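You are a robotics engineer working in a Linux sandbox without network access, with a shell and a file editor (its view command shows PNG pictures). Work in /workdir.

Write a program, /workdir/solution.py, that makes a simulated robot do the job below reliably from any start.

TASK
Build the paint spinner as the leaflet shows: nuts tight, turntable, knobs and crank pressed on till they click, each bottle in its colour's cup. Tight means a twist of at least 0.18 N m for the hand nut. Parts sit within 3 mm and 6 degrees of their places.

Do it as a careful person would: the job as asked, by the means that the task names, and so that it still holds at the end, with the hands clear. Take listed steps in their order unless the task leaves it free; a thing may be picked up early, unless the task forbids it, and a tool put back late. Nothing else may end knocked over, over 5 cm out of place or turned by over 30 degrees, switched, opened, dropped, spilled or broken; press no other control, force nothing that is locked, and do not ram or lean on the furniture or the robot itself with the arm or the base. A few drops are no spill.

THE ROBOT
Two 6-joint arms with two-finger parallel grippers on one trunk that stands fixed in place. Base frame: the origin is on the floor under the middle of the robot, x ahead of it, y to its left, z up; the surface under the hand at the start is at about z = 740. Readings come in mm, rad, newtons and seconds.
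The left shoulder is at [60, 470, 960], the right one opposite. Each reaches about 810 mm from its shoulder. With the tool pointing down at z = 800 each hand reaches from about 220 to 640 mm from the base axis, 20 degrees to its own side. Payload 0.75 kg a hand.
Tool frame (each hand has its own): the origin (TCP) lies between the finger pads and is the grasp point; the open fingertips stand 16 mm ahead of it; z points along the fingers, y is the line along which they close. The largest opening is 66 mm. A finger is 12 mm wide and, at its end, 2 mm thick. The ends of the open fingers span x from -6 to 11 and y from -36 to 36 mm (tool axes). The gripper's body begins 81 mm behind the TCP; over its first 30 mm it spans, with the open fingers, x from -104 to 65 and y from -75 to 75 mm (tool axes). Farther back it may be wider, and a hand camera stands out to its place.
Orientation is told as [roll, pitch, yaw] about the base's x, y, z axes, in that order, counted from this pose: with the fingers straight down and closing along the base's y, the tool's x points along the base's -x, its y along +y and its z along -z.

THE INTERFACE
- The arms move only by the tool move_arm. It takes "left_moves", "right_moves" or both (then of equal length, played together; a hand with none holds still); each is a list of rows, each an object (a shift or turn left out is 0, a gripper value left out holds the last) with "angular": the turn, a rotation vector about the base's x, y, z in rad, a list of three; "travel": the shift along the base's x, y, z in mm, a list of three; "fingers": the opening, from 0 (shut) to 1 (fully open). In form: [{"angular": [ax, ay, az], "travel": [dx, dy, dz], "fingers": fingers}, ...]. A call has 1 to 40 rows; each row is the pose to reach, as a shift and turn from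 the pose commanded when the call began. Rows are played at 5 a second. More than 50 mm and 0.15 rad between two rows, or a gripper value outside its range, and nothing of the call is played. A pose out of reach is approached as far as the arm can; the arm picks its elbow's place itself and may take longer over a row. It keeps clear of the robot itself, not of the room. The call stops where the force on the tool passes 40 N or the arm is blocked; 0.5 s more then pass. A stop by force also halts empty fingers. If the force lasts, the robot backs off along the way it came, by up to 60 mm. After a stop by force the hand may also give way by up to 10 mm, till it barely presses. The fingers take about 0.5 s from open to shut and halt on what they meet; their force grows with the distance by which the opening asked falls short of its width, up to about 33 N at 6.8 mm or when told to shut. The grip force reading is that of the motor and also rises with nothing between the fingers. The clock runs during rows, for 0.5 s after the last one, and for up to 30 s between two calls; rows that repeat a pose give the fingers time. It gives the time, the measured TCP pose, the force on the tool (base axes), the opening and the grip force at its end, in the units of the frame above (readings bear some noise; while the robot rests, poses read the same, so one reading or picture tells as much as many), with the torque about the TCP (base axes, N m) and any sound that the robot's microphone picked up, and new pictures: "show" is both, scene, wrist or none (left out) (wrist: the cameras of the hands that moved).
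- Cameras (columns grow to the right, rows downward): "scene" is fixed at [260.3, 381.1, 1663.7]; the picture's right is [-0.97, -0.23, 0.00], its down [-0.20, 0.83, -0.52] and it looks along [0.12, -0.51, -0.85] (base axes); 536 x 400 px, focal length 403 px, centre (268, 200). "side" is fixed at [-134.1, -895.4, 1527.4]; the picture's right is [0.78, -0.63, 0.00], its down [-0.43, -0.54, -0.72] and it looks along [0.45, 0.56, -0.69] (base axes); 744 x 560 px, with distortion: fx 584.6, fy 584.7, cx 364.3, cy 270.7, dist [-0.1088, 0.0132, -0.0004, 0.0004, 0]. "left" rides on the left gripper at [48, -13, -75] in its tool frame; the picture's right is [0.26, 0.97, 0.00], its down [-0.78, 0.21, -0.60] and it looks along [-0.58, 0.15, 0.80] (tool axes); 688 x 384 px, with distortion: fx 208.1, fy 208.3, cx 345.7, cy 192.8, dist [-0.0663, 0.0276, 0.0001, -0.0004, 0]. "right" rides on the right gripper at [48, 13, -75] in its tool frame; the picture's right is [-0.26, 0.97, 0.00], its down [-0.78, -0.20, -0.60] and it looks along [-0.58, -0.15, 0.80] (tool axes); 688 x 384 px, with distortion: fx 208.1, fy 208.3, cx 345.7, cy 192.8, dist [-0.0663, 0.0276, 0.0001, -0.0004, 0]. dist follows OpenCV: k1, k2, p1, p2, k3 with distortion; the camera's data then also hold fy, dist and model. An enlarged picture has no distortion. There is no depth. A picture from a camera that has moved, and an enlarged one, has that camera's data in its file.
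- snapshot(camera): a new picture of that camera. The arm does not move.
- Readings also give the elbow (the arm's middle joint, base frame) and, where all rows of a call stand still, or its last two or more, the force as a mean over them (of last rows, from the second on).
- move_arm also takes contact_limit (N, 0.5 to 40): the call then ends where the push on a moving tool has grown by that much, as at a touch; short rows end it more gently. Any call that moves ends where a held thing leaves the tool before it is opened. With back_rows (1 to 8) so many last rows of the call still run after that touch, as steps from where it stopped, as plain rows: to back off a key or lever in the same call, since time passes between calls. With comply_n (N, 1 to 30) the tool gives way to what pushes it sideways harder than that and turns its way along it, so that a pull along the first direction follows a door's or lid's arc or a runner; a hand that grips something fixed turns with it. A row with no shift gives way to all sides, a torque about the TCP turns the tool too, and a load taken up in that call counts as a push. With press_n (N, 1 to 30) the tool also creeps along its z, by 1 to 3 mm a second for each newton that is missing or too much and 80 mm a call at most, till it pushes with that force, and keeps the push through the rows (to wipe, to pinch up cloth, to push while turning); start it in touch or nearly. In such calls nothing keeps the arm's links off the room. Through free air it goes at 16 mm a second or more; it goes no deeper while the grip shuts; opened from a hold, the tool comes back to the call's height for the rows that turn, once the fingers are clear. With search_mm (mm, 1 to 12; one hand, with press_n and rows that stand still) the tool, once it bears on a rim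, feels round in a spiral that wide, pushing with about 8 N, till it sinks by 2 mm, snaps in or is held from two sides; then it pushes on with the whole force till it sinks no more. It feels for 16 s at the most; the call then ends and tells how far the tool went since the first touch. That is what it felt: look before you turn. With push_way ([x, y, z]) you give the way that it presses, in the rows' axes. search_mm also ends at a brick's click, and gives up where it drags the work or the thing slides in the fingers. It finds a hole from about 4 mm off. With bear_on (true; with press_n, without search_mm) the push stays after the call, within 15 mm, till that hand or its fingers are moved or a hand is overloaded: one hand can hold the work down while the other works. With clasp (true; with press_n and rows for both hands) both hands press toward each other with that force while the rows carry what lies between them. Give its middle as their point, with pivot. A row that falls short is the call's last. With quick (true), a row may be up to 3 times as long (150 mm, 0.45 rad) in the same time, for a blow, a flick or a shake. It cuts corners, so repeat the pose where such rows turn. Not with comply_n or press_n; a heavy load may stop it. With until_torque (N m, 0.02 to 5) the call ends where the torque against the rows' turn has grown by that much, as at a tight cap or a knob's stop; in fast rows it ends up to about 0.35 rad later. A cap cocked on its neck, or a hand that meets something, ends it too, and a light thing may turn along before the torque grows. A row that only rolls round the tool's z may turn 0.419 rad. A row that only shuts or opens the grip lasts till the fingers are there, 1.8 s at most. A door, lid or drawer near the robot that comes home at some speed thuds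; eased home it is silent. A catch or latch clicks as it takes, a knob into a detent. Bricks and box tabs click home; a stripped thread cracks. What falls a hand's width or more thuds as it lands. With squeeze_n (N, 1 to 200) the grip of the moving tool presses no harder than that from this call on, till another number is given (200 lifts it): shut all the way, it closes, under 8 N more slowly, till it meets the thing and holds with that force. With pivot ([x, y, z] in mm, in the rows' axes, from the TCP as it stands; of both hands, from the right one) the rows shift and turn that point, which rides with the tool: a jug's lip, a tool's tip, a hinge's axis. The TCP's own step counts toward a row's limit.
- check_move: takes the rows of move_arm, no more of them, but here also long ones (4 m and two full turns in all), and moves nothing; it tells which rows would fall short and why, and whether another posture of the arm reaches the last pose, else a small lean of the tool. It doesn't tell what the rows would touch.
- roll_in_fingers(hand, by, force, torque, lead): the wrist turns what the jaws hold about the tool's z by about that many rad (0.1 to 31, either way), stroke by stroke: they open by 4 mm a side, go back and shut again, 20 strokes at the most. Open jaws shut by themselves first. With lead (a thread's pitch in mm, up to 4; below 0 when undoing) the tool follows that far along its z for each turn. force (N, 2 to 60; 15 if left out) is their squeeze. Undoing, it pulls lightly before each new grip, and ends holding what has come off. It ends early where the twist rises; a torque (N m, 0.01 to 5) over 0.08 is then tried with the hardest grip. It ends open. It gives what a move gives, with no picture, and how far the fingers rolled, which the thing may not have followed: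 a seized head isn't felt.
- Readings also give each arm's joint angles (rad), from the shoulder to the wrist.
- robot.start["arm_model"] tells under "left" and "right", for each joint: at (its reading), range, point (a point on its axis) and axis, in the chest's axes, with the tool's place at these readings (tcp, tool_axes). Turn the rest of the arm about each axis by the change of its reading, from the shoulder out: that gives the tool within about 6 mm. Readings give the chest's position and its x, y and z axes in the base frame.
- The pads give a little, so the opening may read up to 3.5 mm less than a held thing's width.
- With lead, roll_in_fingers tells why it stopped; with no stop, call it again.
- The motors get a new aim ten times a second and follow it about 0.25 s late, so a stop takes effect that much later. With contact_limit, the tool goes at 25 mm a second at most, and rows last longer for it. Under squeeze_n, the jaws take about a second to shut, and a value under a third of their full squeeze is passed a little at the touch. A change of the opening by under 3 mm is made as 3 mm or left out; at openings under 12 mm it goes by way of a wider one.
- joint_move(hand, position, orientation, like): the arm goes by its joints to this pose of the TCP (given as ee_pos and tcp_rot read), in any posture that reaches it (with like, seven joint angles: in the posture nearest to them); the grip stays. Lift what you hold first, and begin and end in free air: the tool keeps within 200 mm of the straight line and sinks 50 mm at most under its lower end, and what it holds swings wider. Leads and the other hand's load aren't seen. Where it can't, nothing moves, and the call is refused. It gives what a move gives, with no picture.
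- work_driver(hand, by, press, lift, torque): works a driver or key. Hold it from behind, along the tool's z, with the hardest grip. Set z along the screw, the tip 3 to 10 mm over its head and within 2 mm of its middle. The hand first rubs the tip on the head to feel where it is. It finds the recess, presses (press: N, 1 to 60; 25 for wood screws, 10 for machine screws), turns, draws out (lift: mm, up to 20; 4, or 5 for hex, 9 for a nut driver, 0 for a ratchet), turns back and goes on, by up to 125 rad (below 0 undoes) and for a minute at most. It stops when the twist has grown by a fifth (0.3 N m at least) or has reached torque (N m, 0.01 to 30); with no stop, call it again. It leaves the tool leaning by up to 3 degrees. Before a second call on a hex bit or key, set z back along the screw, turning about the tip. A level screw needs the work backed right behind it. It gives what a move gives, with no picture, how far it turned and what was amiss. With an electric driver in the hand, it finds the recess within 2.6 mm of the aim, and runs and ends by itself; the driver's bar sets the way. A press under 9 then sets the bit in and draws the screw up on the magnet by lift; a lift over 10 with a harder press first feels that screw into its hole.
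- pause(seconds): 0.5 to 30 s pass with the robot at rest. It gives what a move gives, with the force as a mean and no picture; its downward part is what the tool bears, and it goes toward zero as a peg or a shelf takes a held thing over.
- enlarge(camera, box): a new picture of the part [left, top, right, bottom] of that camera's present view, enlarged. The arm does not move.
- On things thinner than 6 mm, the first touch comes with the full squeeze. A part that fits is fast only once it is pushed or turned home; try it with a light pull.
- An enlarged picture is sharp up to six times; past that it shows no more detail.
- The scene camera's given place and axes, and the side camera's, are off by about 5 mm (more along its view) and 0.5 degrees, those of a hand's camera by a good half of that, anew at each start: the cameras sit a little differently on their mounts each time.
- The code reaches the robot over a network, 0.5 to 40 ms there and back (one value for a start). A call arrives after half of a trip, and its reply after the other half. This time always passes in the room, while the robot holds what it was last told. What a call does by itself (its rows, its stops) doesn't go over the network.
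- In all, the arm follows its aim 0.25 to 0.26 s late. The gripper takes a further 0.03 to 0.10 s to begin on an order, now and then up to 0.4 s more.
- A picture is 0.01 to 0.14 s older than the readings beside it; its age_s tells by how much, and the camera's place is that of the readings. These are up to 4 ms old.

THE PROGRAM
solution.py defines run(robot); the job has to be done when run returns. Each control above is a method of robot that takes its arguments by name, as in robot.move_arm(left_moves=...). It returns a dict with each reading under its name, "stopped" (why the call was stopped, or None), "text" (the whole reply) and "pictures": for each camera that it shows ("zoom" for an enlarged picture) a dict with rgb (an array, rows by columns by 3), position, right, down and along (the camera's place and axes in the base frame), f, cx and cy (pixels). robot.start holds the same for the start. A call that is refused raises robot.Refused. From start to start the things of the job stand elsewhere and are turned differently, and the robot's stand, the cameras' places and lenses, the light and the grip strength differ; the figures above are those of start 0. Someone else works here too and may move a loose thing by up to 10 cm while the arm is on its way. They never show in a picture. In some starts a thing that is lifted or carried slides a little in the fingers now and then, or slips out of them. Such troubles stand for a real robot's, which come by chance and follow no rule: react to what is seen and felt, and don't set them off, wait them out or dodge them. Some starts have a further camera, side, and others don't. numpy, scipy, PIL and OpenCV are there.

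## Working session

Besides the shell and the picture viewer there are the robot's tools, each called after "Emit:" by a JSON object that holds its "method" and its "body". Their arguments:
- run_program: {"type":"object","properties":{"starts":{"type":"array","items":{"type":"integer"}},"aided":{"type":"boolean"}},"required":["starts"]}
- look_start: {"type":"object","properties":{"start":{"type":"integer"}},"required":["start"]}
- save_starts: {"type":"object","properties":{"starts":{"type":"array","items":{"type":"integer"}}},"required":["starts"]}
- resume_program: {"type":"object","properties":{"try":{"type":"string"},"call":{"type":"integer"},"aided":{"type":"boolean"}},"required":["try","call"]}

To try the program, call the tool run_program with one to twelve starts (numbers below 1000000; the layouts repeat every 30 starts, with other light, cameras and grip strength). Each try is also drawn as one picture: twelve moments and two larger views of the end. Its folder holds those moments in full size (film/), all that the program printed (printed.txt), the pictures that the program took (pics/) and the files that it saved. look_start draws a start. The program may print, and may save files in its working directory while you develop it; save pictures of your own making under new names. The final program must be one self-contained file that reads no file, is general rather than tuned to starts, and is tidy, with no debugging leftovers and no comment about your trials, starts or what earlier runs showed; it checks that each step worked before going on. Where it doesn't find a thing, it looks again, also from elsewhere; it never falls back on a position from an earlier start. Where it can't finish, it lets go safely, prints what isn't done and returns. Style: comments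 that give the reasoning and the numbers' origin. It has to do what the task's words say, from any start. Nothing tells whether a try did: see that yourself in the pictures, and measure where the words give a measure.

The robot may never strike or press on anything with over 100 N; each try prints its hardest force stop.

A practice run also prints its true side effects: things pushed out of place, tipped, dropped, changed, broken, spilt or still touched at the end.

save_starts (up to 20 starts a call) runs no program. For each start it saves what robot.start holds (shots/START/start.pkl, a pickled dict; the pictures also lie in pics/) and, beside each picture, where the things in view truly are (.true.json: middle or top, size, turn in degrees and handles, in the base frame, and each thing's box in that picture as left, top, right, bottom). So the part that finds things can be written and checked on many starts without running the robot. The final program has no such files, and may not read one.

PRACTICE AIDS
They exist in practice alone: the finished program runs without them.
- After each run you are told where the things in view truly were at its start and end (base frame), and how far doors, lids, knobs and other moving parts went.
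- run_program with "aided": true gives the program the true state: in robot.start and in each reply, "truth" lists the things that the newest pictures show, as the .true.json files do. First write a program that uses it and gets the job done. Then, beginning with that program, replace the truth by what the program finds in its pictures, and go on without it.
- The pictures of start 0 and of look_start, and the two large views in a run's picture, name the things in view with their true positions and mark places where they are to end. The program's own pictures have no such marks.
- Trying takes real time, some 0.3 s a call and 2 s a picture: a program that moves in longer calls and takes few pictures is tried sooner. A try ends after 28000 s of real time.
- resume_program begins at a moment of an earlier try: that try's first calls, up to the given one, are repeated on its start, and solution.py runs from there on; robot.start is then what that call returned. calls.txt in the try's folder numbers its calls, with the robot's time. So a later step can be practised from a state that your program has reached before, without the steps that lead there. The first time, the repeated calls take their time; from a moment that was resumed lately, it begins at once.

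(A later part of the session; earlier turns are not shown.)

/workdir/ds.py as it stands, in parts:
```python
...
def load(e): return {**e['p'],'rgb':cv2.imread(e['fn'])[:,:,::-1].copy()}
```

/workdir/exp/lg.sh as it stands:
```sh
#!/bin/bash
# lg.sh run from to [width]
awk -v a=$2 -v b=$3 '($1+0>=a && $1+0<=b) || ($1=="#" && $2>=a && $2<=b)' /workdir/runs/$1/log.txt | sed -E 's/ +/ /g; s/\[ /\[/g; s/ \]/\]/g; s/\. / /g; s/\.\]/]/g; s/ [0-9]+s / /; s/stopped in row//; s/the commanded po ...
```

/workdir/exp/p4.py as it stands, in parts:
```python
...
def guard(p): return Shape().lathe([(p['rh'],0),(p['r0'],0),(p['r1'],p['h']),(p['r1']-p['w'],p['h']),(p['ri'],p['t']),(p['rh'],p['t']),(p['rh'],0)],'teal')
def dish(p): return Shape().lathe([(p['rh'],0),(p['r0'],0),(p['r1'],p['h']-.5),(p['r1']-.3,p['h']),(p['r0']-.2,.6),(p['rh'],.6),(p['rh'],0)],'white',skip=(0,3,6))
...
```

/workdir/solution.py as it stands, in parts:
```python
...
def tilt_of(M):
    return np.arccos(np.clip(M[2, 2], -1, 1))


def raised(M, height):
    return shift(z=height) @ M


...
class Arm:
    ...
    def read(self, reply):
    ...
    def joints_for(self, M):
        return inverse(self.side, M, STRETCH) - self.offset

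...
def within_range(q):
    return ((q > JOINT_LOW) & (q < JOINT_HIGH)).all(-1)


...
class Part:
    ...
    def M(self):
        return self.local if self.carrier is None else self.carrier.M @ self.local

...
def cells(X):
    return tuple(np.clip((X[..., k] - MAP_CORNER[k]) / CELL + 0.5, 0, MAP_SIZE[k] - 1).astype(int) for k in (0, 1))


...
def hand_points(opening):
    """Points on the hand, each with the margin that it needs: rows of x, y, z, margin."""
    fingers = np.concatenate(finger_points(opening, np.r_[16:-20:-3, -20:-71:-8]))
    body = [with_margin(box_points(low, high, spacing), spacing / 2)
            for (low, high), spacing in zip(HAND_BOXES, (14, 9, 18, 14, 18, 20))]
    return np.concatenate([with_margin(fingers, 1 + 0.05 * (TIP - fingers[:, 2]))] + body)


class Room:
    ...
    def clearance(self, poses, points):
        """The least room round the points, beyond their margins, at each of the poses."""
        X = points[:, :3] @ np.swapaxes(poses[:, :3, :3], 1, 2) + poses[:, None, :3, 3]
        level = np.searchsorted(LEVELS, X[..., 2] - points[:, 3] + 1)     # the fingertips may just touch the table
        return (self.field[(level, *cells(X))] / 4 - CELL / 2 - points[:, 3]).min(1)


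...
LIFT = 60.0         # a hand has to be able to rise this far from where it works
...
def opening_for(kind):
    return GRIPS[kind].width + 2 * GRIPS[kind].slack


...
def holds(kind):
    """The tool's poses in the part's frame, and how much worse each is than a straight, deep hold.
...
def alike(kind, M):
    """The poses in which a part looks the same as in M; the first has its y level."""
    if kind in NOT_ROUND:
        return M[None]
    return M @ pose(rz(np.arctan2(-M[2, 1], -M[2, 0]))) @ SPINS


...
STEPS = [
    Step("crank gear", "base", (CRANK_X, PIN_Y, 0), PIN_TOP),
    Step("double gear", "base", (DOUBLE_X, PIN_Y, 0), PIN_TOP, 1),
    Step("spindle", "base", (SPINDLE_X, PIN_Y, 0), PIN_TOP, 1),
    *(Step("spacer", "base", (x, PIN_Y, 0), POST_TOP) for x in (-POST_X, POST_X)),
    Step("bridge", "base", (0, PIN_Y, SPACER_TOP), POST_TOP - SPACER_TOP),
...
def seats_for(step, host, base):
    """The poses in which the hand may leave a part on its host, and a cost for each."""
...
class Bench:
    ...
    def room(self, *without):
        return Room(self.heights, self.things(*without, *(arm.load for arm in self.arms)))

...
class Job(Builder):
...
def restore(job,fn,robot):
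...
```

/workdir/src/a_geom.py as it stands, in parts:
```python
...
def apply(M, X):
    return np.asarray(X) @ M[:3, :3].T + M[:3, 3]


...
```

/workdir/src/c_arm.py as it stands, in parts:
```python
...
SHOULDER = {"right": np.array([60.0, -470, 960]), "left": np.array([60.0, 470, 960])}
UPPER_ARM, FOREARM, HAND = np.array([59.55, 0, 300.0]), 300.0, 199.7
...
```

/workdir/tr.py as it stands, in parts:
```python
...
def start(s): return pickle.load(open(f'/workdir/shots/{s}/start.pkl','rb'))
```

```bash
cd /workdir; cat src/d_see.py src/g_find.py
```

```text
# ---------------------------------------------------------------------------------------------
# Pictures, and fitting a shape's pose to them.
# ---------------------------------------------------------------------------------------------

def sample(image, uv):
    """The image's values at any array of pixel positions."""
    flat = uv.reshape(len(uv), -1, 2).astype(np.float32)
    values = cv2.remap(image, flat[..., 0], flat[..., 1], cv2.INTER_LINEAR, borderMode=cv2.BORDER_REPLICATE)
    return values.reshape(uv.shape[:-1] + image.shape[2:])


def camera_pose(picture):
    axes = np.array([picture["right"], picture["down"], picture["along"]]).T
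    return pose(Rotation.from_matrix(axes).as_matrix(), picture["position"])


GRAIN_FLOOR = 0.12      # of the slope of the root of the pixel values: well above the cameras' noise


class View:
    """An enlarged (and so undistorted) picture from a hand's camera."""

    def __init__(self, picture, arm):
        self.arm, self.opening, self.q = arm, arm.width, arm.q
        self.f, self.centre = picture["f"], np.array([picture["cx"], picture["cy"]]) - 0.5
        self.rgb = cv2.GaussianBlur(picture["rgb"].astype(np.float32), (0, 0), 0.8)
        self.size = np.array(self.rgb.shape[1::-1])
        self.maps = {}
        self.update()

    def update(self):
        """Places the camera by the arm's present calibration, and marks what the fingers hide."""
        self.tool = forward(self.arm.side, self.q + self.arm.offset)
        self.pose = self.tool @ self.arm.mount
        self.eye = self.pose[:3, 3]
        self.hidden = np.zeros(self.rgb.shape[:2], np.uint8)
        doubt = np.r_[np.eye(3), -np.eye(3)] * self.arm.mount_doubt
        for heights in zip(FINGER[:-1, 0], FINGER[1:, 0]):
            for X in finger_points(self.opening, heights):
                uv = self.project(apply(self.tool, (X[:, None] + doubt).reshape(-1, 3)))
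                cv2.fillConvexPoly(self.hidden, cv2.convexHull(np.clip(uv, -2e4, 2e4).astype(np.int32)), 1)

    def shrunk(self, factor):
        """The same view with so many times fewer pixels each way."""
        if factor <= 1:
            return self
        if factor not in self.maps:
            small = self.maps[factor] = copy.copy(self)
            small.size, small.maps = self.size // factor, {}
            small.rgb, small.hidden = (cv2.resize(image[:small.size[1] * factor, :small.size[0] * factor],
                                                  tuple(small.size), interpolation=cv2.INTER_AREA)
                                       for image in (self.rgb, self.hidden))
            small.f, small.centre = self.f / factor, (self.centre + 0.5) / factor - 0.5
        self.maps[factor].pose, self.maps[factor].eye = self.pose, self.eye
        return self.maps[factor]

    def grain(self):
        """The direction of the edges at each pixel, as cosine and sine of twice their normal's
        angle; near zero where there is no edge."""
        if "grain" not in self.maps:
            level = np.sqrt(self.rgb + 10)              # makes edges in the dark count alike
            dx, dy = (cv2.Sobel(level, cv2.CV_32F, *order) / 8 for order in ((1, 0), (0, 1)))
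            xx, yy, xy = (dx * dx).sum(2), (dy * dy).sum(2), (dx * dy).sum(2)
            self.maps["grain"] = np.dstack([xx - yy, 2 * xy]) / (xx + yy + GRAIN_FLOOR ** 2)[..., None]
        return self.maps["grain"]

    def project(self, X):
        X = (X - self.eye) @ self.pose[:3, :3]
        return X[..., :2] / np.maximum(X[..., 2:], 1) * self.f + self.centre

    def rays(self, uv):
        xy = (np.asarray(uv) - self.centre) / self.f
        return unit(np.concatenate([xy, np.ones_like(xy[..., :1])], -1)) @ self.pose[:3, :3].T

    def at_height(self, uv, z):
        rays = self.rays(uv)
        return self.eye + rays * (z - self.eye[2]) / np.minimum(rays[..., 2:], -1e-3)

    def shows(self, uv, margin=2):
        inside = ((uv >= margin) & (uv < self.size - 1 - margin)).all(-1)
        column, row = np.moveaxis(np.clip(uv + 0.5, 0, self.size - 1).astype(int), -1, 0)
        return inside & (self.hidden[row, column] == 0)

    def scale(self, X):
        """Pixels for a millimetre at this place."""
        return self.f / max((X - self.eye) @ self.pose[:3, 2], 30)

    def colour(self, name):
        """How well each pixel fits the named colour, from 0 to 1."""
        if name not in self.maps:
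            if "hsv" not in self.maps:
                self.maps["hsv"] = cv2.split(cv2.cvtColor(self.rgb * self.arm.balance, cv2.COLOR_RGB2HSV))
            self.maps[name] = colour_match(name, *self.maps["hsv"]).astype(np.float32)
        return self.maps[name]

    def note_wood(self):
        """Balances the camera's colours by the table's, over all views so far."""
        rgb = self.rgb[::4, ::4]
        h, s, v = cv2.split(cv2.cvtColor(rgb / 255, cv2.COLOR_RGB2HSV))
        wood = (h > 22) & (h < 60) & (s > 0.25) & (s < 0.65) & (v > 0.3)
        if wood.mean() > 0.05:
            self.arm.woods.append(np.median(rgb[wood], axis=0))
            self.arm.balance = (WOOD / np.median(self.arm.woods, axis=0) / 255).astype(np.float32)

    def colours_at(self, names, uv):
        """The match with each point's own colour; the points run along the first axis."""
        values = np.zeros(uv.shape[:-1], np.float32)
        for name in set(names):
            values[names == name] = sample(self.colour(name), uv[names == name])
        return values


class Edges:
    """The points of a shape's edges that a view shows, with their normals in the picture."""

    def __init__(self, view, shape, M, others=(), spacing=5.0):
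        eye = apply(inv(M), view.eye)
        X, along, outward, names = shape.edges(eye, spacing / view.scale(M[:3, 3]))
        uv = view.project(apply(M, X))
        keep = view.shows(uv)
        self.share = keep.mean()                # of the edges, those in the picture and past the fingers
        far = np.linalg.norm(X - eye, axis=1)
        keep[keep] = shape.hit(eye, unit(X[keep] - eye)) > far[keep] - 0.6
        for other, N in others:
            keep[keep] = other.hit(apply(inv(N), view.eye), view.rays(uv[keep]) @ N[:3, :3]) > far[keep] - 1.5
        self.X, self.uv, self.names = apply(M, X[keep]), uv[keep], names[keep]
        self.normal = unit(view.project(self.X + along[keep] @ M[:3, :3].T * 0.1) - self.uv)[:, ::-1] * (1, -1)
        out = view.project(self.X + outward[keep] @ M[:3, :3].T * 0.1) - self.uv
        self.normal *= np.where((out * self.normal).sum(1) < 0, -1, 1)[:, None]
        beside = view.rays(self.uv + 1.5 * self.normal) @ M[:3, :3]
        self.outline = outward[keep].any(1) & (self.names != "steel") & (shape.hit(eye, beside, self.names) == np.inf)

    def across(self, steps):
        return self.uv[:, None] + self.normal[:, None] * np.asarray(steps)[None, :, None]

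    def along_grain(self, view, uv):
        """From 1 where the picture has an edge of each point's direction to -1 across it."""
        x, y = self.normal.T
        return np.einsum("n...k,nk->n...", sample(view.grain(), uv), np.c_[x * x - y * y, 2 * x * y])

    def by_colour(self, view, reach):
        """How far out along each normal the shape's colour ends, and how clearly."""
        steps = np.arange(-reach - 3, reach + 4)
        uv = self.across(steps)
        total = np.cumsum(view.colours_at(self.names, uv), axis=1)
        drop = (2 * total[:, 3:-3] - total[:, :-6] - total[:, 6:]) / 3 * view.shows(uv[:, 3:-3], 0)
        best = (drop * np.exp(-(steps[3:-3] / reach) ** 2)).argmax(1)
        return steps[best + 3] + 0.5, ramp(drop[np.arange(len(best)), best], 0.15, 0.6) * self.outline

    def by_gradient(self, view, reach):
        """How far along each normal the nearest clear edge lies, to a fraction of a pixel."""
        steps = np.arange(-reach - 1, reach + 1.1, 0.5)
        values = sample(view.rgb, self.across(steps))
        slope = np.linalg.norm(values[:, 2:] - values[:, :-2], axis=2)
        slope /= np.sqrt((values[:, 1:-1].mean(2) + 15) / 120)      # an edge in the dark is fainter
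        a, b, c = slope[:, :-2], slope[:, 1:-1], slope[:, 2:]
        merit = ((b >= c) & (b > a)) * np.minimum(b, 25) * np.exp(-1.4 * (steps[2:-2] / reach) ** 2)
        best = np.arange(len(b)), merit.argmax(1)
        a, b, c = a[best], b[best], c[best]
        found = steps[best[1] + 2] + 0.25 * (a - c) / np.minimum(a - 2 * b + c, -1e-6) * (merit[best] > 0)
        return found, ramp(b, 2, 10) * (merit[best] > 0)

    def slopes(self, view, origin):
        """Pixels along the normals for each rad about the origin and each mm."""
        X = (self.X - view.eye) @ view.pose[:3, :3]
        G = np.c_[self.normal, -(self.normal * X[:, :2]).sum(1) / X[:, 2]] * view.f / X[:, 2:] @ view.pose[:3, :3].T
        return np.c_[np.cross(self.X - origin, G), G]


def moved(M, d):
    """M turned about its own origin and shifted, both in the base's axes."""
    return pose(rot(d[:3]) @ M[:3, :3], M[:3, 3] + d[3:])


def difference(M, N):
    return np.r_[rotvec(M[:3, :3] @ N[:3, :3].T), M[:3, 3] - N[:3, 3]]


def belief(turn, place, axes=np.eye(3), pivot=(0, 0, 0)):
    """The information in a guess with these standard deviations about and along the axes, which
    pass through a pivot at that offset from the shape's origin."""
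    A = adjoint(pose(None, -np.array(pivot))).T @ np.kron(np.eye(2), axes)
    return A @ np.diag(1 / np.r_[np.broadcast_to(turn, 3), np.broadcast_to(place, 3)] ** 2.0) @ A.T


COARSE, FINE = (24, 12, 6), (4, 3, 2)       # reaches of the search in pixels, round by round


def fit(views, shape, M, prior, rounds=COARSE + FINE, others=(), guess=None):
    """The pose that lays the shape's edges on the pictures', and the information in it.
    Long reaches go by colour, which has few false edges; short ones by the sharper gradient."""
    guess, information = M if guess is None else guess, np.zeros((6, 6))
    for reach in rounds:
        rows = []
        for view in views:
            edges = Edges(view, shape, M, others)
            if len(edges.X) >= 8:
                found, weight = (edges.by_colour if reach > 4 else edges.by_gradient)(view, reach)
                # The shapes are good to 0.15 mm, and neighbouring points err alike: count 40 at most.
                noise = np.hypot(0.22 * reach, 0.15 * view.scale(M[:3, 3]))
                rows.append(np.c_[edges.slopes(view, M[:3, 3]), found,
                                  weight / max(weight.sum() / 40, 1) / noise ** 2])
        if not rows:
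            break
        rows = np.concatenate(rows)
        J, found, weight = rows[:, :6], rows[:, 6], rows[:, 7]
        d, pull = np.zeros(6), prior @ difference(M, guess)
        for width in reach * np.array([1, 0.6, 0.4, 0.4]):
            w = weight / (1 + ((found - J @ d) / width) ** 2) ** 2
            information = J.T @ (J * w[:, None])
            d = np.linalg.solve(information + prior, J.T @ (w * found) - pull)
        M = moved(M, d)
    return M, information


def agreement(view, shape, M, others=()):
    """The shares of the edges that the picture bears out, of the outline at which the colour
    ends, and of the shape that is in view."""
    edges = Edges(view, shape, M, others)
    if edges.outline.sum() < 6:
        return 0.0, 0.0, 0.0
    slack = np.clip(0.45 * view.scale(M[:3, 3]), 0.9, 2.5)
    found, weight = edges.by_gradient(view, 3)
    inner, outer = view.colours_at(edges.names, edges.across([-1.2 - slack, 1.2 + slack]))[edges.outline].T
    borne_out = (abs(found) < slack) * (weight > 0) * ramp(edges.along_grain(view, edges.uv), 0, 0.5)
    return np.mean(borne_out), np.mean(inner - outer), edges.share


def swing_into_place(view, shape, M, angle):
    """Tries turns of the camera up to this angle, and moves the shape to where its colours fit best."""
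    edges = Edges(view, shape, M, spacing=9)
    if edges.outline.sum() < 6:
        return M
    gap = max(0.12 * angle * view.f, 2)
    rays, names = view.rays(edges.across([-gap, gap]))[edges.outline], edges.names[edges.outline]
    x, y, z = np.meshgrid(*(np.linspace(-angle, angle, n) for n in (15, 15, 5)))
    sight = swing(view.pose[:3, 2], unit(M[:3, 3] - view.eye)) @ view.pose[:3, :3]
    turns = Rotation.from_rotvec(np.c_[x.ravel(), y.ravel(), z.ravel()] @ sight.T).as_matrix()
    uv = view.project(view.eye + 100 * np.einsum("tij,nkj->ntki", turns, rays))
    match = view.colours_at(names, uv)
    best = turns[((match[..., 0] - match[..., 1]) * view.shows(uv).all(-1)).sum(0).argmax()]
    return pose(best, view.eye - best @ view.eye) @ M


def slide_into_place(view, shape, M, reach):
    """Slides the shape across the picture by up to reach mm, at its own height, to where its
    edges and colours fit best. Returns how well they do, and the pose."""
    middle = apply(M, shape.middle)
    edges = Edges(view, shape, M, spacing=max(3, shape.size * view.scale(middle) / 25))
    if edges.outline.sum() < 8:
        return 0, M
    count = min(int(reach * view.scale(middle) / 1.5) + 1, 20)
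    steps = np.stack(np.meshgrid(*[np.arange(-count, count + 1) * 1.5] * 2), -1).reshape(-1, 2)
    uv = edges.uv[:, None] + steps
    shown, outline = view.shows(uv), edges.outline
    inner, outer = (view.colours_at(edges.names[outline], uv[outline] + k * edges.normal[outline, None]) for k in (-2, 2))
    merit = ((edges.along_grain(view, uv) * shown).mean(0) + 0.5 * ((inner - outer) * shown[outline]).mean(0))
    target = view.at_height(view.project(middle) + steps[merit.argmax()], middle[2])
    return merit.max() * min(edges.share + 0.4, 1), moved(M, np.r_[0, 0, 0, target - middle])


# ---------------------------------------------------------------------------------------------
# Finding the parts.
# ---------------------------------------------------------------------------------------------

def resting_belief(tilt, height=3.0):
    """What is known of a part on the table before it is seen: nearly level, and about how high."""
    return belief((tilt, tilt, 0.5), (15, 15, height))


def merit_of(views, shape, M, others=(), in_view=0.6):
    """How well the views bear a part's pose out: about 0.8 where it is right, under 0.5 elsewhere,
    and less where a smaller share of it than in_view is in the pictures."""
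    edges, colours, shares = np.array([agreement(view, shape, M, others) for view in views]).T
    weight = 0.25 if shape.colour in ("black", "white") else 0.5     # these differ little from the mats
    return ((1 - weight) * edges + weight * np.minimum(1.3 * colours, 1)) @ shares / max(shares.sum(), in_view)


def best_phase(views, shape, M, others=()):
    """A gear's pose, turned about its axis to where its teeth are."""
    turns = [M @ pose(rz(2 * np.pi * k / 8 / shape.tooth_count)) for k in range(-4, 4)]
    return max(turns, key=lambda N: sum(agreement(view, shape, N, others)[0] for view in views))


def sharpen(views, shape, M, prior, others=()):
    """Fits a part that is within a few mm of its pose, first in pictures in which it is small."""
    guess = M
    for pixels_a_mm in (0.8, 1.6, 3.5, 9):
        small = [view.shrunk(int(round(view.scale(M[:3, 3]) / pixels_a_mm))) for view in views]
        if shape.tooth_count and pixels_a_mm == 1.6:
            M = best_phase(small, shape, M, others)
            guess = guess @ pose(rz(heading((inv(guess) @ M)[:3, 0])))
        M = fit(small, shape, M, prior, (3, 3), others, guess)[0]
    return M


def recognise(view, kind, place, reach, floor=MAT - 2):
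    """The best pose for this kind of part within reach of a place, and its merit."""
    shape, tried = SHAPES[kind], []
    small = view.shrunk(int(round(view.scale(place) / np.clip(40 / shape.size, 0.6, 1.5))))
    for rest in RESTS[kind]:
        if rest in (0, 180) and kind not in NOT_ROUND:
            yaws = np.arange(4) * np.pi / 2 / shape.tooth_count if shape.tooth_count else [0]
        else:
            yaws = np.radians(np.arange(0, 360, 5 if kind == "bridge" else 45 if rest == 35 else 15))
        for yaw in yaws:
            M = resting(kind, rest, yaw, np.r_[place[:2], floor])
            middle = apply(M, shape.middle)
            M = moved(M, np.r_[0, 0, 0, view.at_height(view.project(place), middle[2]) - middle])
            tried.append(slide_into_place(small, shape, M, reach))
    best = [sharpen([view], shape, M, resting_belief(0.12)) for _, M in sorted(tried, key=lambda t: -t[0])[:3]]
    return max(((merit_of([view], shape, M), M) for M in best), key=lambda t: t[0])


def hollowness(view, part):
    """Which end of the crank's grip a view shows (0 for its foot), and how dark that end's middle
    is beside its rim; None if it shows neither well."""
    eye, length = apply(inv(part.M), view.eye), 2 * part.shape.middle[2]
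    end = UPWARD * length * (eye[2] > length / 2)
    uv = view.project(apply(part.M, end + np.multiply.outer((1.5, 2.8, 5.6, 6.2), SPINS[:, :3, 0])))
    if abs(unit(eye - end)[2]) < 0.5 or view.shows(uv).mean() < 0.7:
        return None
    middle, rim = np.median(sample(view.rgb, uv).reshape(2, -1), axis=1)
    return end[2], middle / rim


def views_of(views, X, size, count):
    """Those of the views that show a place best: all round it, large and from above."""
    ring = X + size / 2 * np.array([rz(a)[:, 0] for a in np.arange(8) * np.pi / 4] + [0 * UPWARD])
    worth = [view.shows(view.project(ring)).mean() ** 3 * view.scale(X) * unit(view.eye - X)[2] for view in views]
    return [views[k] for k in np.argsort(worth)[::-1][:count] if worth[k] > 0.3 * max(worth)]


def blobs(share, kind):
    """The middles of the patches on a colour's chart that have about the size of this kind."""
    size, width = SHAPES[kind].size, np.ptp(SHAPES[kind].points[:, 1])
    mask = cv2.morphologyEx((share > 0.4).astype(np.uint8), cv2.MORPH_OPEN, np.ones((int(width / 6 / CELL) + 1,) * 2))
    found = []
    for outline in cv2.findContours(mask, cv2.RETR_EXTERNAL, cv2.CHAIN_APPROX_NONE)[0]:
        (column, row), sides, _ = cv2.minAreaRect(outline)
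        short, long = (np.sort(sides) + 1) * CELL
        if short > 0.4 * width and long < 1.3 * size + 20 and (size < 90 or long > size / 2):
            middle = np.r_[MAP_CORNER + np.array([row, column]) * CELL, CHART_HEIGHT]
            found.append((cv2.contourArea(outline) * CELL ** 2 / size ** 2, middle))
    return [middle for _, middle in sorted(found, key=lambda f: -f[0])[:12]]


def find_parts(views, chart, kinds, known):
    """Recognises parts of these kinds, the largest first, apart from the known things' points."""
    found = []
    on_table = cv2.blur((chart["wood"] + chart["mat"]).astype(np.float32), (121, 121)) > 0.15
    for kind in sorted(set(kinds), key=lambda kind: (-np.ptp(SHAPES[kind].points[:, :2], axis=0).prod(), kind)):
        taken = distance_to(np.any([footprint(X) for X in known + [part.points for part in found]], axis=0)) < 3
        shape, tried = SHAPES[kind], []
        for place in blobs(chart[shape.colour] * (on_table & ~taken), kind):
            best = views_of(views, place, shape.size + 10, 3)
            for first in best[:2]:
                M = recognise(first, kind, place, 8 + shape.size / 5)[1]
                merits = [merit_of([view], shape, sharpen([view], shape, M, belief(0.03, 2))) for view in best]
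                tried.append((np.mean(merits) - 0.1 / len(merits), M))
            for view in best:
                view.maps.clear()
        fresh = []
        for merit, M in sorted(tried, key=lambda t: -t[0]):
            part = Part(kind, M)
            if merit > 0.45 and all(np.linalg.norm(part.middle - other.middle) > 15 for other in fresh):
                fresh.append(part)
        found += fresh[:kinds.count(kind)]
    return found
```

```bash
cd /workdir; for s in 0 6 7 11 14 23; do echo "== $s"; grep -E "^# [0-9]+ [0-9]+s (plan|sunk|searched|turned|wiggled|mishap|seen on)" runs/015_start$s/log.txt | awk '{k=$4; if(k=="plan"){printf "\n%s %s:",$5,($6=="gear"||$6=="bottle")?$6:""} else if(k=="seen"){printf " SEEN%s",$7} else if(k=="mishap"){printf " !%s%s",$5,$6} else printf " %s%.0f",substr(k,1,2),$5}' | cut -c1-210; echo; done
```

```text
== 0

crank gear: su0 SEEN0.86
double gear: su-0 SEEN0.97
spindle : !isn'twhere
spindle : su4 tu-0 SEEN0.78
spacer : su36 wi33 su-2 SEEN0.88
spacer : su54 se37 wi31 su31 wi30 su29 wi25 su25 wi23 su23 !won'tgo su0 SEEN0.66
bridge : su21 se5 wi1 su2 SEEN0.93
nut : su15 se6 SEEN0.90
nut : su6 SEEN0.99 !stoppedin
guard :
guard : su-1 SEEN0.96
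turntable : su1 SEEN0.92
dish : su-1 SEEN0.91
knob :
knob : su16 se2 SEEN0.98
crank : su8 se-1 SEEN0.83
grip : su3 SEEN0.77
blue bottle: su-0 SEEN0.73
yellow bottle: su0 SEEN0.71
red bottle:
red bottle: su14 wi13 su12 wi9 su8 wi8 su6 wi6 su5 wi6 su3 SEEN0.49 SEEN0.66 !isn'ton
red bottle: !wasn'tbetween
red bottle: !wasn'tbetween
red bottle: su17 se4 wi-2 su-1 SEEN0.64 SEEN0.69

== 6

crank gear: su0 SEEN0.77
double gear: su6 tu7 tu0 SEEN0.83
spindle : su16 tu15 tu18 tu1 SEEN0.80
spacer :
spacer : su55 se39 wi37 su37 wi33 su32 wi30 su29 wi25 su27 !won'tgo su56 se0 SEEN0.94
spacer : su56 se47 wi47 su50 wi47 su49 wi38 su46 wi34 su38 !won'tgo su56 se56 se39 wi35 su38 wi42 su40 wi37 su41 !won'tgo

== 7

crank gear: su1 SEEN0.87
double gear: su28 se7 tu19 tu35 se16 tu44 !won'tgo su0 SEEN0.97
spindle : su8 tu9 tu9 tu2 SEEN0.74
spacer : su54 se39 wi40 su40 wi32 su35 wi32 su32 wi35 su34 !won'tgo su36 wi36 su36 wi32 su-2 SEEN0.90
spacer : su0 SEEN0.90
bridge : su2 wi3 su2 wi3 su2 wi2 su2 wi1 su2 SEEN0.92
nut : su19 se11 wi11 su15 se10 wi10 su15 se10 !won'tgo !sitsbadly
nut : su8 SEEN0.90
nut : su7 SEEN0.85
guard : !sitsbadly su2 SEEN0.98
turntable :
turntable : su6 wi7 su6 wi6 su6 wi10 su5 wi6 su4 SEEN0.93 SEEN0.95
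dish : !sitsbadly !sitsbadly
knob : su19 se3 SEEN0.98 SEEN0.97
crank : su-0 SEEN0.89
grip : su13 se3 SEEN0.64
red bottle: su2 SEEN0.57 SEEN0.74 !isn'ton
red bottle: su-0 SEEN0.85
yellow bottle: su3 wi3 su2 SEEN0.87
blue bottle: su1 SEEN0.70

== 11

crank gear: su1 SEEN0.83
double gear: su29 se1 SEEN0.95
spindle : su30 se3 tu10 tu18 tu27 se1 SEEN0.64
spacer : su2 SEEN0.89
spacer : su2 SEEN0.93
bridge : !stoppedin
bridge : su4 wi4 su2 wi2 su2 SEEN0.89
nut : su10 wi7 su6 SEEN0.84
nut : !blockedthe
nut : !blockedthe
nut : su15 se7 SEEN0.84
turntable : su1 SEEN0.93
dish :
dish : su-1 SEEN0.94
knob : su19 se4 SEEN0.97 SEEN0.98
crank : su6 wi7 su-1 SEEN0.82
grip : su5 SEEN0.84
red bottle: su3 wi3 su3 wi4 su3 wi3 su3 wi3 su3 wi3 su2 SEEN0.60
yellow bottle: su1 SEEN0.47
blue bottle: su3 wi3 su1 SEEN0.59 SEEN0.59 !isn'ton
blue bottle: su1 SEEN0.77 SEEN0.77

== 14

crank gear: su2 SEEN0.86
double gear: !stoppedin
double gear: su1 SEEN0.89
spindle : su29 se1 SEEN0.78
spacer :
spacer : su55 se39 wi39 su39 wi37 su38 wi30 su32 wi36 su36 !won'tgo su-0 SEEN0.80
spacer : su1 SEEN0.94
bridge : su20 se2 SEEN0.79 SEEN0.86
nut : su14 se6 SEEN0.85
nut : su18 se13 se12 wi13 su13 se3 SEEN0.83 SEEN0.16 !isn'ton
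nut : su6 SEEN0.77
guard : su15 se-2 SEEN0.82 SEEN0.64 !isn'ton
guard : su8 se3 wi7 su11 se1 SEEN0.85 SEEN0.89 !isn'ton
guard : su5 se-0 SEEN0.84 SEEN0.88 !isn'ton
guard : su5 se0 SEEN0.86 SEEN0.88 !isn'ton
guard : su4 se1 SEEN0.80 SEEN0.89 !isn'ton
guard : su5 se4 wi6 su4 se1 SEEN0.80 SEEN0.88 !isn'ton
turntable :
turntable : !lostsight !lostsight
turntable : !lostsight !lostsight
turntable : !lostsight !lostsight
crank : su-0 SEEN0.87
grip : !lostsight !lostsight
grip : su3 SEEN0.89
red bottle: su1 SEEN0.60
yellow bottle: su0 SEEN0.66
blue bottle: su0 SEEN0.66

== 23

crank gear: su9 wi8 su1 SEEN0.76
double gear: su27 se0 SEEN0.91
spindle : su29 se2 SEEN0.71
spacer : su1 SEEN0.92
spacer : su54 se-1 SEEN0.85
bridge : !sitsbadly !sitsbadly
```

```bash
cd /workdir; grep -n -E "sunk|searched|turned" runs/015_start7/log.txt | head -8 | cut -c1-80; exp/lg.sh 015_start7 150 172 150
```

```text
102:# 127 220s sunk 1.46 [0.49 0.46]
143:# 164 261s sunk 28.00 [1.02 0.27]
145:# 165 267s searched 7.30
150:# 169 274s turned 19.35
155:# 173 282s turned 35.21
157:# 174 300s searched 15.99
161:# 177 306s turned 43.78
182:# 196 326s sunk 0.15 [0.04 0.94]
# 150 see base see_host 0.85 d [0.15 0.35 -0.02] [0.52 0.47 -0.12]
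# 151 see double gear check_load 0.91 d [-0 -0.03 -0.06] [-0.04 -0.11 0.17] at [447.72 -126.48 787.58] tilt 0.39
# 152 see crank gear meshing 0.76 d [-0.03 0.01 -0.03] [0.09 0.13 -0.42] at [499.49 -262.63 748.04] tilt 0.29
153 r travel<bring_over r2 [4.5 3.7 57.3] p[448.3 -124.7 854.2] F[-0 -1 -2] M[0.04 -0.11 0.03] w18.9 g28 
154 r swing_to<travel r6 [45.9 -80.8 -1.9] p[494 -200.6 858.5] F[6 4 -2] M[-0.04 0.13 -0.03] w18.9 g28 
155 r travel<bring_over r2 [-2.8 -1.4 -49.9] p[494.6 -200.7 829.5] F[1 0 1] M[-0.04 0.12 0] w18.9 g28 
# 156 see double gear check_load 0.92 d [-0.08 0.22 0.03] [-0.12 -0.03 -0.09] at [493.17 -202.23 792.78] tilt 0.46
157 r approach<bring_over r1 [0.1 -1.2 -4.1] p[494.2 -200.8 826.3] F[1 2 1] M[-0.05 0.15 -0.02] w18.9 g28 
158 r approach<bring_over r5 [0.2 -0.5 -10.8] p[495.1 -202.9 814.8] F[0 0 1] M[0 0.07 -0.01] w18.9 g28 
159 r approach<bring_over r1 [4.4 7.5 34.5] p[495.5 -201.8 822.1] F[1 0 -4] M[0.01 -0.09 0.02] w18.9 g28 
160 r approach<bring_over r4 [-7.7 -3.9 -30.7] p[493.8 -202.3 817.3] F[2 1 0] M[-0.11 0.06 -0.02] w18.9 g28 
161 r approach<bring_over r1 [7.3 4.7 32.2] p[493.3 -200.2 824.4] F[-0 -1 -3] M[0.11 -0.12 0] w18.9 g28 
162 r approach<bring_over r5 [-4.4 -7.1 -32.8] p[494.4 -201.3 818.6] F[1 1 1] M[-0.04 0.15 0.02] w18.9 g28 
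# 162 over [-0.11 0.32 34.38] [0.17 -0.57 0.22]
163 r sink<work_in r5 [3.7 2.5 -3.2] p[495.1 -201.9 813.1] F[-3 -2 1] M[-0.11 0.1 0.03] w18.9 g28 
164 r sink<work_in r5 [0 2.3 -4.6] p[495.5 -201.4 812.2] F[-8 -5 7] M[-0.17 0.34 -0.04] w18.9 g28 
# 164 sunk 28.00 [1.02 0.27]
165 r feel_round<work_in r3 [0 0 0] p[495.2 -201.8 791.5] F[-5 -3 7] M[-0.05 -0.11 0] w18.9 g28 {'press_n': 8, 'search_mm': 3}  3 (right hand): it san
# 165 searched 7.30
166 r work_in<insert r4 [8.8 5.7 31.3] p[494.8 -201.7 799.6] F[-4 -2 -4] M[-0.13 0.3 0.02] w18.9 g28 
167 r work_in<insert r10 [-3.9 -4.3 -17] p[495.6 -201.6 805.4] F[-9 -6 -1] M[0.01 0 0.06] w18.9 g28 
168 r sink<work_in r5 [-2.9 -1.7 -5] p[495.4 -201.9 803.6] F[-3 -1 2] M[-0.18 0.28 -0.01] w18.9 g28 
169 r sink<work_in r5 [3.5 2.8 1.7] p[495.4 -201.9 803.6] F[-9 -6 0] M[-0.2 0.2 0.03] w18.9 g28 
# 169 turned 19.35
170 r work_in<insert r4 [3.4 2 32.4] p[495.7 -201.6 811.5] F[-1 1 -4] M[-0.23 0.27 0.01] w18.9 g28 
171 r work_in<insert r14 [-3.1 -1.5 -1.1] p[498 -199 819.1] F[5 3 -2] M[-0.1 0.06 0] w18.9 g28 
172 r sink<work_in r5 [-5.3 -3.9 -19.4] p[495.4 -200.1 817.1] F[2 1 1] M[-0.08 0.12 0.02] w18.9 g28 
```

```bash
cd /workdir; cat > exp/sinkf.py <<'E'
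import re,glob,numpy as np
free=[];stuck=[]
for f in glob.glob('runs/015_*/log.txt'):
    last=None
    for l in open(f):
        m=re.match(r'(\d+) \d+s (\w) (\S+) r(\d+) \[(.*?)\] p\[(.*?)\] F\[(.*?)\]',l)
        if not m: continue
        p=np.array(m[6].split(),float);F=np.array(m[7].split(),float)
        if m[3].startswith('sink') and last is not None:
            d=last[2]-p[2]
            (free if d>5.5 else stuck if d<1 else []).append(F[2])
        last=p
print(len(free),np.percentile(free,[0,5,25,50,75,95,99,100]));print(len(stuck),np.percentile(stuck,[0,5,25,50,75,95,100]))
E
python3 exp/sinkf.py
```

```text
212 [ 0.    1.    1.    1.    2.    3.45  8.78 12.  ]
115 [-1. -1.  2.  7. 10. 18. 26.]
```

```bash
cd /workdir; python3 - <<'E'
import pickle,glob,re,collections
c=collections.Counter();ex={}
for f in glob.glob('runs/015_*/log.pkl'):
    for n,k,o in pickle.load(open(f,'rb')):
        if 'search_mm' in k:
            t=o['stopped'];key=re.sub(r'-?[\d.]+','#',t).replace('left','right');c[key]+=1;ex.setdefault(key,[]).append(re.findall(r'-?\d[\d.]*',t)[1:])
for k,v in c.most_common(): print(v,k,ex[k][:40])
E
```

```text
Traceback (most recent call last):
  File "<stdin>", line 6, in <module>
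TypeError: expected string or bytes-like object, got 'NoneType'
```

```bash
cd /workdir; python3 - <<'E'
import pickle,glob,re,collections
c=collections.Counter();ex={}
for f in glob.glob('runs/015_*/log.pkl'):
    for n,k,o in pickle.load(open(f,'rb')):
        if 'search_mm' in k:
            t=o['stopped'] or 'NONE '+o['text'].split('\n')[0];key=re.sub(r'-?\d[\d.]*','#',t).replace('left','right');c[key]+=1;ex.setdefault(key,[]).append('/'.join(re.findall(r'-?\d[\d.]*',t)[1:]))
for k,v in c.most_common(): print(v,k,ex[k][:40])
E
```

```text
34 stopped in row # (right hand): it sank and bears again, or is held from two sides; the commanded pose is now the measured one ['', '', '', '', '', '', '', '', '', '', '', '', '', '', '', '', '', '', '', '', '', '', '', '', '', '', '', '', '', '', '', '', '', '']
8 NONE t: # ['', '', '', '', '', '', '', '']
```

```bash
cd /workdir; python3 - <<'E'
import pickle,glob,re,collections
for f in sorted(glob.glob('runs/015_*/log.pkl')):
    L=pickle.load(open(f,'rb'))
    for i,(n,k,o) in enumerate(L):
        if 'search_mm' in k:
            h='left' if 'left_moves' in k else 'right'
            p=[x for x in L[:i] if x[0]=='move_arm'][-1][2]
            t=[l for l in o['text'].split('\n') if l.strip() and not l.startswith(('stop','t:','left_','right_','chest','left joints','right joints'))]
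            if not o['stopped'] or f[-12:-8] in('art0','rt11'): print(f[9:-8],i+1,bool(o['stopped']),round(o['t']-p['t'],1),round(o[h+'_ee_pos'][2]-p[h+'_ee_pos'][2],1),o[h+'_force'][2],' '.join(t)[:200],[x for x in o if not x.startswith(('left_','right_','chest'))])
E
```

```text
start0 306 True 5.2 -16.2 3.6 the right tool went since the first touch: [-2.2, -1.4, -16.5] ['stopped', 'text', 't', "right joints allow a turn about the tool's z of", 'the right tool went since the first touch', 'stopped in row 3 (right hand)']
start0 382 True 5.6 -15.9 2.3 the right tool went since the first touch: [-1.4, 1.2, -16.2] ['stopped', 'text', 't', "right joints allow a turn about the tool's z of", 'the right tool went since the first touch', 'stopped in row 3 (right hand)']
start0 425 True 5.0 -8.6 7.8 the right tool went since the first touch: [-0.7, -2.3, -8.5] ['stopped', 'text', 't', "right joints allow a turn about the tool's z of", 'the right tool went since the first touch', 'stopped in row 3 (right hand)']
start0 1219 True 4.0 -13.5 9.0 the right tool went since the first touch: [1.0, -0.5, -13.2] ['stopped', 'text', 't', "right joints allow a turn about the tool's z of", 'the right tool went since the first touch', 'stopped in row 3 (right hand)']
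start0 1264 True 2.2 -8.3 6.5 the right tool went since the first touch: [0.6, -0.3, -8.0] ['stopped', 'text', 't', "right joints allow a turn about the tool's z of", 'the right tool went since the first touch', 'stopped in row 3 (right hand)']
start0 1557 True 3.9 -12.4 0.1 the right tool went since the first touch: [0.3, 0.4, -12.7] ['stopped', 'text', 't', "right joints allow a turn about the tool's z of", 'the right tool went since the first touch', 'stopped in row 3 (right hand)']
start11 209 True 3.6 -27.3 8.8 the right tool went since the first touch: [-0.4, 0.0, -27.2] ['stopped', 'text', 't', "right joints allow a turn about the tool's z of", 'the right tool went since the first touch', 'stopped in row 3 (right hand)']
start11 240 True 5.7 -27.7 3.4 the right tool went since the first touch: [-2.1, 0.7, -27.6] ['stopped', 'text', 't', "right joints allow a turn about the tool's z of", 'the right tool went since the first touch', 'stopped in row 3 (right hand)']
start11 251 False 18.6 -26.6 17.0 the right tool went since the first touch: [0.2, 0.2, -1.5] ['stopped', 'text', 't', "right joints allow a turn about the tool's z of", 'the right tool went since the first touch']
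start11 650 True 5.5 -8.2 4.9 the right tool went since the first touch: [-1.7, -0.4, -8.2] ['stopped', 'text', 't', "right joints allow a turn about the tool's z of", 'the right tool went since the first touch', 'stopped in row 3 (right hand)']
start11 946 True 11.9 -14.7 8.1 the right tool went since the first touch: [-1.5, 0.5, -14.8] ['stopped', 'text', 't', "right joints allow a turn about the tool's z of", 'the right tool went since the first touch', 'stopped in row 3 (right hand)']
start14 799 False 16.7 -5.4 10.8 the right tool went since the first touch: [1.4, 4.0, -5.5] ['stopped', 'text', 't', "right joints allow a turn about the tool's z of", 'the right tool went since the first touch']
start14 800 False 16.8 -0.8 8.4 the right tool went since the first touch: [6.0, -1.5, -0.6] ['stopped', 'text', 't', "right joints allow a turn about the tool's z of", 'the right tool went since the first touch']
start14 1003 False 18.7 -17.3 10.0 left hand out of reach, approached as far as the arm can: row 3 (row 3: joint 2 at its end (1 is at the shoulder); short by 0.0 mm and 0.0 rad) the left tool went since the first touch: [7.6, 1.0, -4. ['stopped', 'text', 't', 'left hand out of reach, approached as far as the arm can', "left joints allow a turn about the tool's z of", 'the left tool went since the first touch']
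start14 1155 False 16.7 -3.5 7.9 the right tool went since the first touch: [-0.5, 1.6, -3.5] ['stopped', 'text', 't', "right joints allow a turn about the tool's z of", 'the right tool went since the first touch']
start14 1189 False 16.7 -1.6 6.2 the right tool went since the first touch: [-1.2, 0.4, -1.9] ['stopped', 'text', 't', "right joints allow a turn about the tool's z of", 'the right tool went since the first touch']
start14 1194 False 16.7 -2.9 12.0 the right tool went since the first touch: [0.6, 0.9, -2.9] ['stopped', 'text', 't', "right joints allow a turn about the tool's z of", 'the right tool went since the first touch']
start6 366 False 16.9 -0.4 12.5 the right tool went since the first touch: [3.6, 4.0, -0.6] ['stopped', 'text', 't', "right joints allow a turn about the tool's z of", 'the right tool went since the first touch']
```

```bash
cd /workdir; exp/lg.sh 015_start14 1066 1096 170 | grep -v -E "travel|approach"
```

```text
# 1066 see guard check_load 0.77 d [-0.27 0.31 0.67] [-0.11 2.01 -0.52] at [527.22 -117.22 820.51] tilt 5.37
# 1070 see base see_host 0.84 d [-0.06 0.03 0.74] [0.06 2.25 -1.34]
# 1070 see bridge see_host 0.77 d [0.03 0.01 -0.02] [-0.12 0.34 0.35] at [518.43 -164.46 780.38] tilt 1.23
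# 1071 see guard check_load 0.84 d [-0 0.04 0.05] [0.12 0.09 -0.17] at [586.29 -157.02 869.22] tilt 0.32
# 1074 see guard check_load 0.78 d [0.09 -0.03 -0.01] [-0 0.03 0.12] at [523.24 -119.26 828.34] tilt 0.73
# 1080 over [-1.48 0.51 27.51] [-0.14 0.22 -0.22]
1081 r sink<work_in r5 [2.8 -1.8 -7] p[469.1 -75.1 842.2] F[1 2 1] M[-0.08 0.12 -0.04] w2.2 g33 
1082 r sink<work_in r5 [-0.1 0.1 -7] p[469.9 -74.8 838.2] F[1 2 1] M[-0.06 0.16 0] w2.2 g33 
1083 r sink<work_in r5 [-0.8 1 -3.8] p[470.7 -74.3 836.1] F[0 0 2] M[-0.14 -0.04 0] w2.2 g33 
1084 r sink<work_in r5 [0.7 -2 -2.1] p[470.6 -74.3 834.3] F[-1 0 4] M[-0.04 -0.24 0.01] w2.3 g33 
1085 r sink<work_in r5 [-0.5 -0.6 -1.8] p[469.2 -76.6 828.6] F[-2 -2 1] M[0.05 -0.11 0] w2.2 g33 
1086 r sink<work_in r5 [0.9 1.5 -5.8] p[470.9 -74.8 827.2] F[-2 -2 4] M[-0.03 -0.15 -0.1] w2.3 g33 
1087 r sink<work_in r5 [-0.2 -0.6 -1.3] p[470.8 -74.8 826.9] F[0 2 6] M[-0.29 -0.06 -0.09] w2.3 g33 
# 1087 sunk 5.36 [2.44 1.85]
1088 r feel_round<work_in r3 [0 0 0] p[470.1 -73.6 821.1] F[-3 -1 8] M[-0.11 -0.25 -0.05] w3.2 g33 {'press_n': 8, 'search_mm': 5}  3 (right hand): it sank and bears again
# 1088 searched -0.46
1089 r fingers<let_go r1 [0 0 0] p[469.6 -73.3 821] F[-3 -2 1] M[0.08 -0.1 -0.01] w15.2 g0 
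1090 r let_go<insert r6 [0 9.7 56.1] p[469.8 -65.7 857.9] F[-1 -0 -2] M[0.1 -0.13 0.02] w15.2 g0 
# 1091 see guard on_seat 0.84 d [-3.56 3.42 -0.01] [3.56 0.52 7.27] at [528.32 -119.31 793.69] tilt 4.94
# 1091 seen on seat 0.84 [3.56 0.52 7.27] 4.94
# 1094 see base on_seat 0.84 d [0.13 0.19 -0.67] [0.14 -2.91 1.39]
# 1095 see guard on_seat 0.88 d [-3.51 3.25 0.02] [2.61 3.75 5.68] at [528.17 -119.28 793.52] tilt 4.83
# 1095 seen on seat 0.88 [2.61 3.75 5.68] 4.83
# 1095 mishap isn't on its seat
```

```bash
cd /workdir; grep -n "def within_range" -A6 src/*.py; grep -n "PARKED =" -A2 src/*.py; cat > exp/pl.py <<'E'
import sys,os,pickle
os.chdir('/tmp');src=open('/workdir/solution.py').read();exec(src)
def load(run,k):
    job=Job.__new__(Job);restore(job,f'/workdir/runs/{run}/ck_{k}.pkl',None);return job
def why(arm,room,poses,opening):
    flat=poses.reshape(-1,4,4);q=arm.joints_for(flat);a=within_range(q);b=within_range(arm.joints_for(raised(flat,LIFT)))
    c=room.clearance(flat[a],hand_points(opening)) if a.any() else np.array([-99])
    print(arm.side,len(flat),'range',a.sum(),'lift',(a&b).sum(),'clear max',c.max(),'n clear',(c>=0).sum())
    return q,a,c
if __name__=='__main__':
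    s=pickle.load(open('/workdir/shots/0/start.pkl','rb'))['arm_model']['right']
    print([j['range'] for j in (s['joints'] if 'joints' in s else [])] or s.keys())
    for run,k,kind in(('015_start11',8,'guard'),('015_start7',11,'dish')):
        job=load(run,k);p=[p for p in job.parts if p.kind==kind][0];room=job.room(p);G,own=holds(kind)
        print(run,p.M[:3,3],np.degrees(tilt_of(p.M)),job.base.M[:3,3])
        step=[s for s in STEPS if s.kind==kind][0];seats=seats_for(step,job.fitted[step.host].M,job.base.M)
        for arm in job.arms:
            why(arm,room,alike(kind,p.M)[None]@G[:,None],opening_for(kind))
            print(' seat',end=' ');why(arm,room,seats[0][None]@G[:,None],opening_for(kind))
        h=room.heights;im=cv2.applyColorMap(np.clip((h-738)*2,0,255).astype(np.uint8),cv2.COLORMAP_TURBO);cv2.circle(im,[int(k) for k in cells(p.M[:3,3])[::-1]],int(p.shape.size/4),(255,255,255),1)
        cv2.imwrite(f'/tmp/{kind}.png',im[::-1,::-1][40:400,100:750])
    cv2.imwrite('/workdir/v/a.jpg',np.vstack([cv2.imread('/tmp/guard.png'),cv2.imread('/tmp/dish.png')]))
E
rm -f v/a.jpg; python3 exp/pl.py
```

```text
src/e_cal.py:76:def within_range(q):
src/e_cal.py-77-    return ((q > JOINT_LOW) & (q < JOINT_HIGH)).all(-1)
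src/e_cal.py-78-
src/e_cal.py-79-
src/e_cal.py-80-# Where the wrist goes for the calibration, well above all things on the table: its distance from
src/e_cal.py-81-# the shoulder, its bearing from the base's (toward the robot's middle), its height and the hand's roll.
src/e_cal.py-82-CALIBRATION_POSES = [(330, 0, 1130, 0), (450, 0.25, 1170, -0.7), (230, 0.1, 1120, -1.6), (380, -0.1, 1260, -2.4),
src/e_cal.py:85:PARKED = {"right": np.array([-0.5, -0.5, 1.9, 0, 1.6, 0]), "left": np.array([0.5, -0.5, 1.9, 0, 1.6, 0])}
dict_keys(['at', 'range', 'point', 'axis', 'slides', 'tcp', 'tool_axes'])
015_start11 [654.43  10.9  743.74] 4.177570865711008 [ 400.21 -317.34  748.01]
right 336 range 0 lift 0 clear max -99 n clear 0
 seat right 336 range 309 lift 307 clear max 52.6 n clear 270
left 336 range 0 lift 0 clear max -99 n clear 0
 seat left 336 range 0 lift 0 clear max -99 n clear 0
015_start7 [425.59 201.57 746.62] 0.05049689750302503 [ 483.69 -188.9   744.78]
right 288 range 27 lift 27 clear max -1.0 n clear 0
 seat right 288 range 126 lift 115 clear max 9.55 n clear 100
left 288 range 167 lift 167 clear max -1.0 n clear 0
 seat left 288 range 42 lift 30 clear max 7.55 n clear 32
```

View /workdir/v/a.jpg

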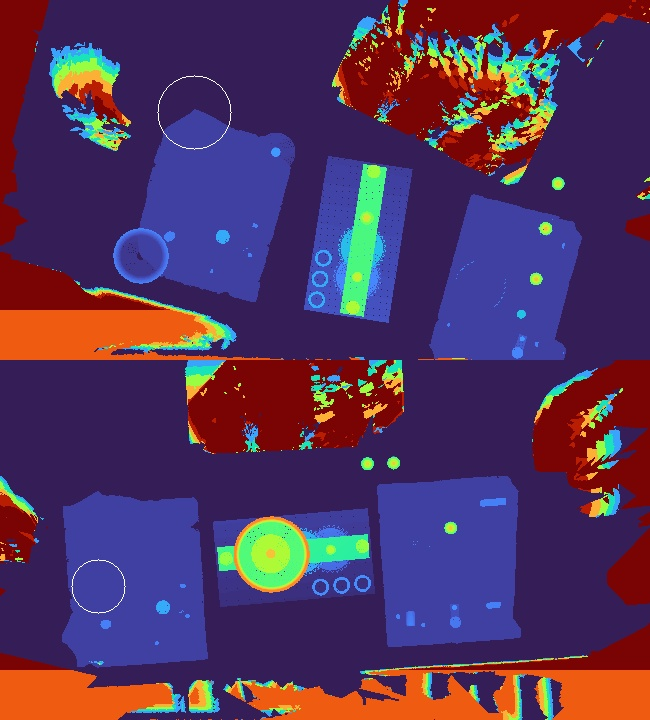

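```bash
cd /workdir; cat > exp/pl2.py <<'E'
__name__='x';exec(open('/workdir/exp/pl.py').read())
s=pickle.load(open('/workdir/shots/0/start.pkl','rb'))['arm_model']['right'];print(np.array(s['range']))
job=load('015_start7',11);kind='dish';p=[p for p in job.parts if p.kind==kind][0];room=job.room(p);G,own=holds(kind)
T=(alike(kind,p.M)[None]@G[:,None]);P=hand_points(opening_for(kind))
for h in range(len(G)):
    X=apply(T[h,0],P[:,:3]);k=(X[:,2]-P[:,3]).argmin();print(h,own[h],P[k],X[k],room.clearance(T[h],P).max())
print(room.heights[cells(p.M[:3,3])],p.carrier,[ (q.kind,q.M[:3,3]) for q in job.parts if q.kind=='dish'])
job=load('015_start11',8);kind='guard';p=[p for p in job.parts if p.kind==kind][0];G,own=holds(kind)
for arm in job.arms:
    T=(alike(kind,p.M)[None]@G[:,None]);d=np.linalg.norm(T[...,:3,3]-T[...,:3,2]*HAND-SHOULDER[arm.side],axis=-1);print(d.min(1))
E
python3 exp/pl2.py
```

```text
[[-3.05  3.05]
 [-1.82  1.22]
 [ 0.    0.  ]
 [ 0.03  3.11]
 [-3.05  3.05]
 [-1.83  2.2 ]
 [-3.05  3.05]]
0 0.9963708863755715 [-35.  78. -71.   7.] [412.1   40.79 740.  ] -8.0
1 0.5732911366718094 [-35.  78. -71.   7.] [424.92  36.96 748.36] -8.0
2 0.3194432868495523 [-6.  7. 16.  1.] [439.34 150.93 748.52] 52.75
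3 0.23482733690879995 [-6.  7. 16.  1.] [438.9  149.87 749.34] 52.75
4 0.3194432868495523 [ 8.  7. 16.  1.] [450.84 155.57 748.53] 52.75
5 0.5732911366718094 [ 25.  78. -71.   7.] [530.94  76.61 751.36] -8.0
6 0.9963708863755715 [-35. -78. -71.   7.] [546.9   95.18 740.13] -8.0
7 0.5732911366718094 [-35. -78. -71.   7.] [540.31  83.52 748.47] -8.0
8 0.3194432868495523 [-6. -7. 16.  1.] [450.84 155.57 748.53] 52.75
9 0.23482733690879995 [ 8. -7. 16.  1.] [438.9  149.87 749.34] 52.75
10 0.3194432868495523 [ 8. -7. 16.  1.] [439.34 150.93 748.52] 52.75
11 0.5732911366718094 [ 25. -78. -71.   7.] [436.46  38.49 751.27] -8.0
746.0 None [('dish', array([425.59, 201.57, 746.62]))]
[610.07 631.5  649.78 664.38 670.77 665.19 650.96 610.04 631.66 649.84 664.44 670.88 665.12 650.89]
[600.99 623.14 641.72 656.53 663.04 657.24 642.79 601.01 623.01 641.67 656.49 662.96 657.29 642.85]
```

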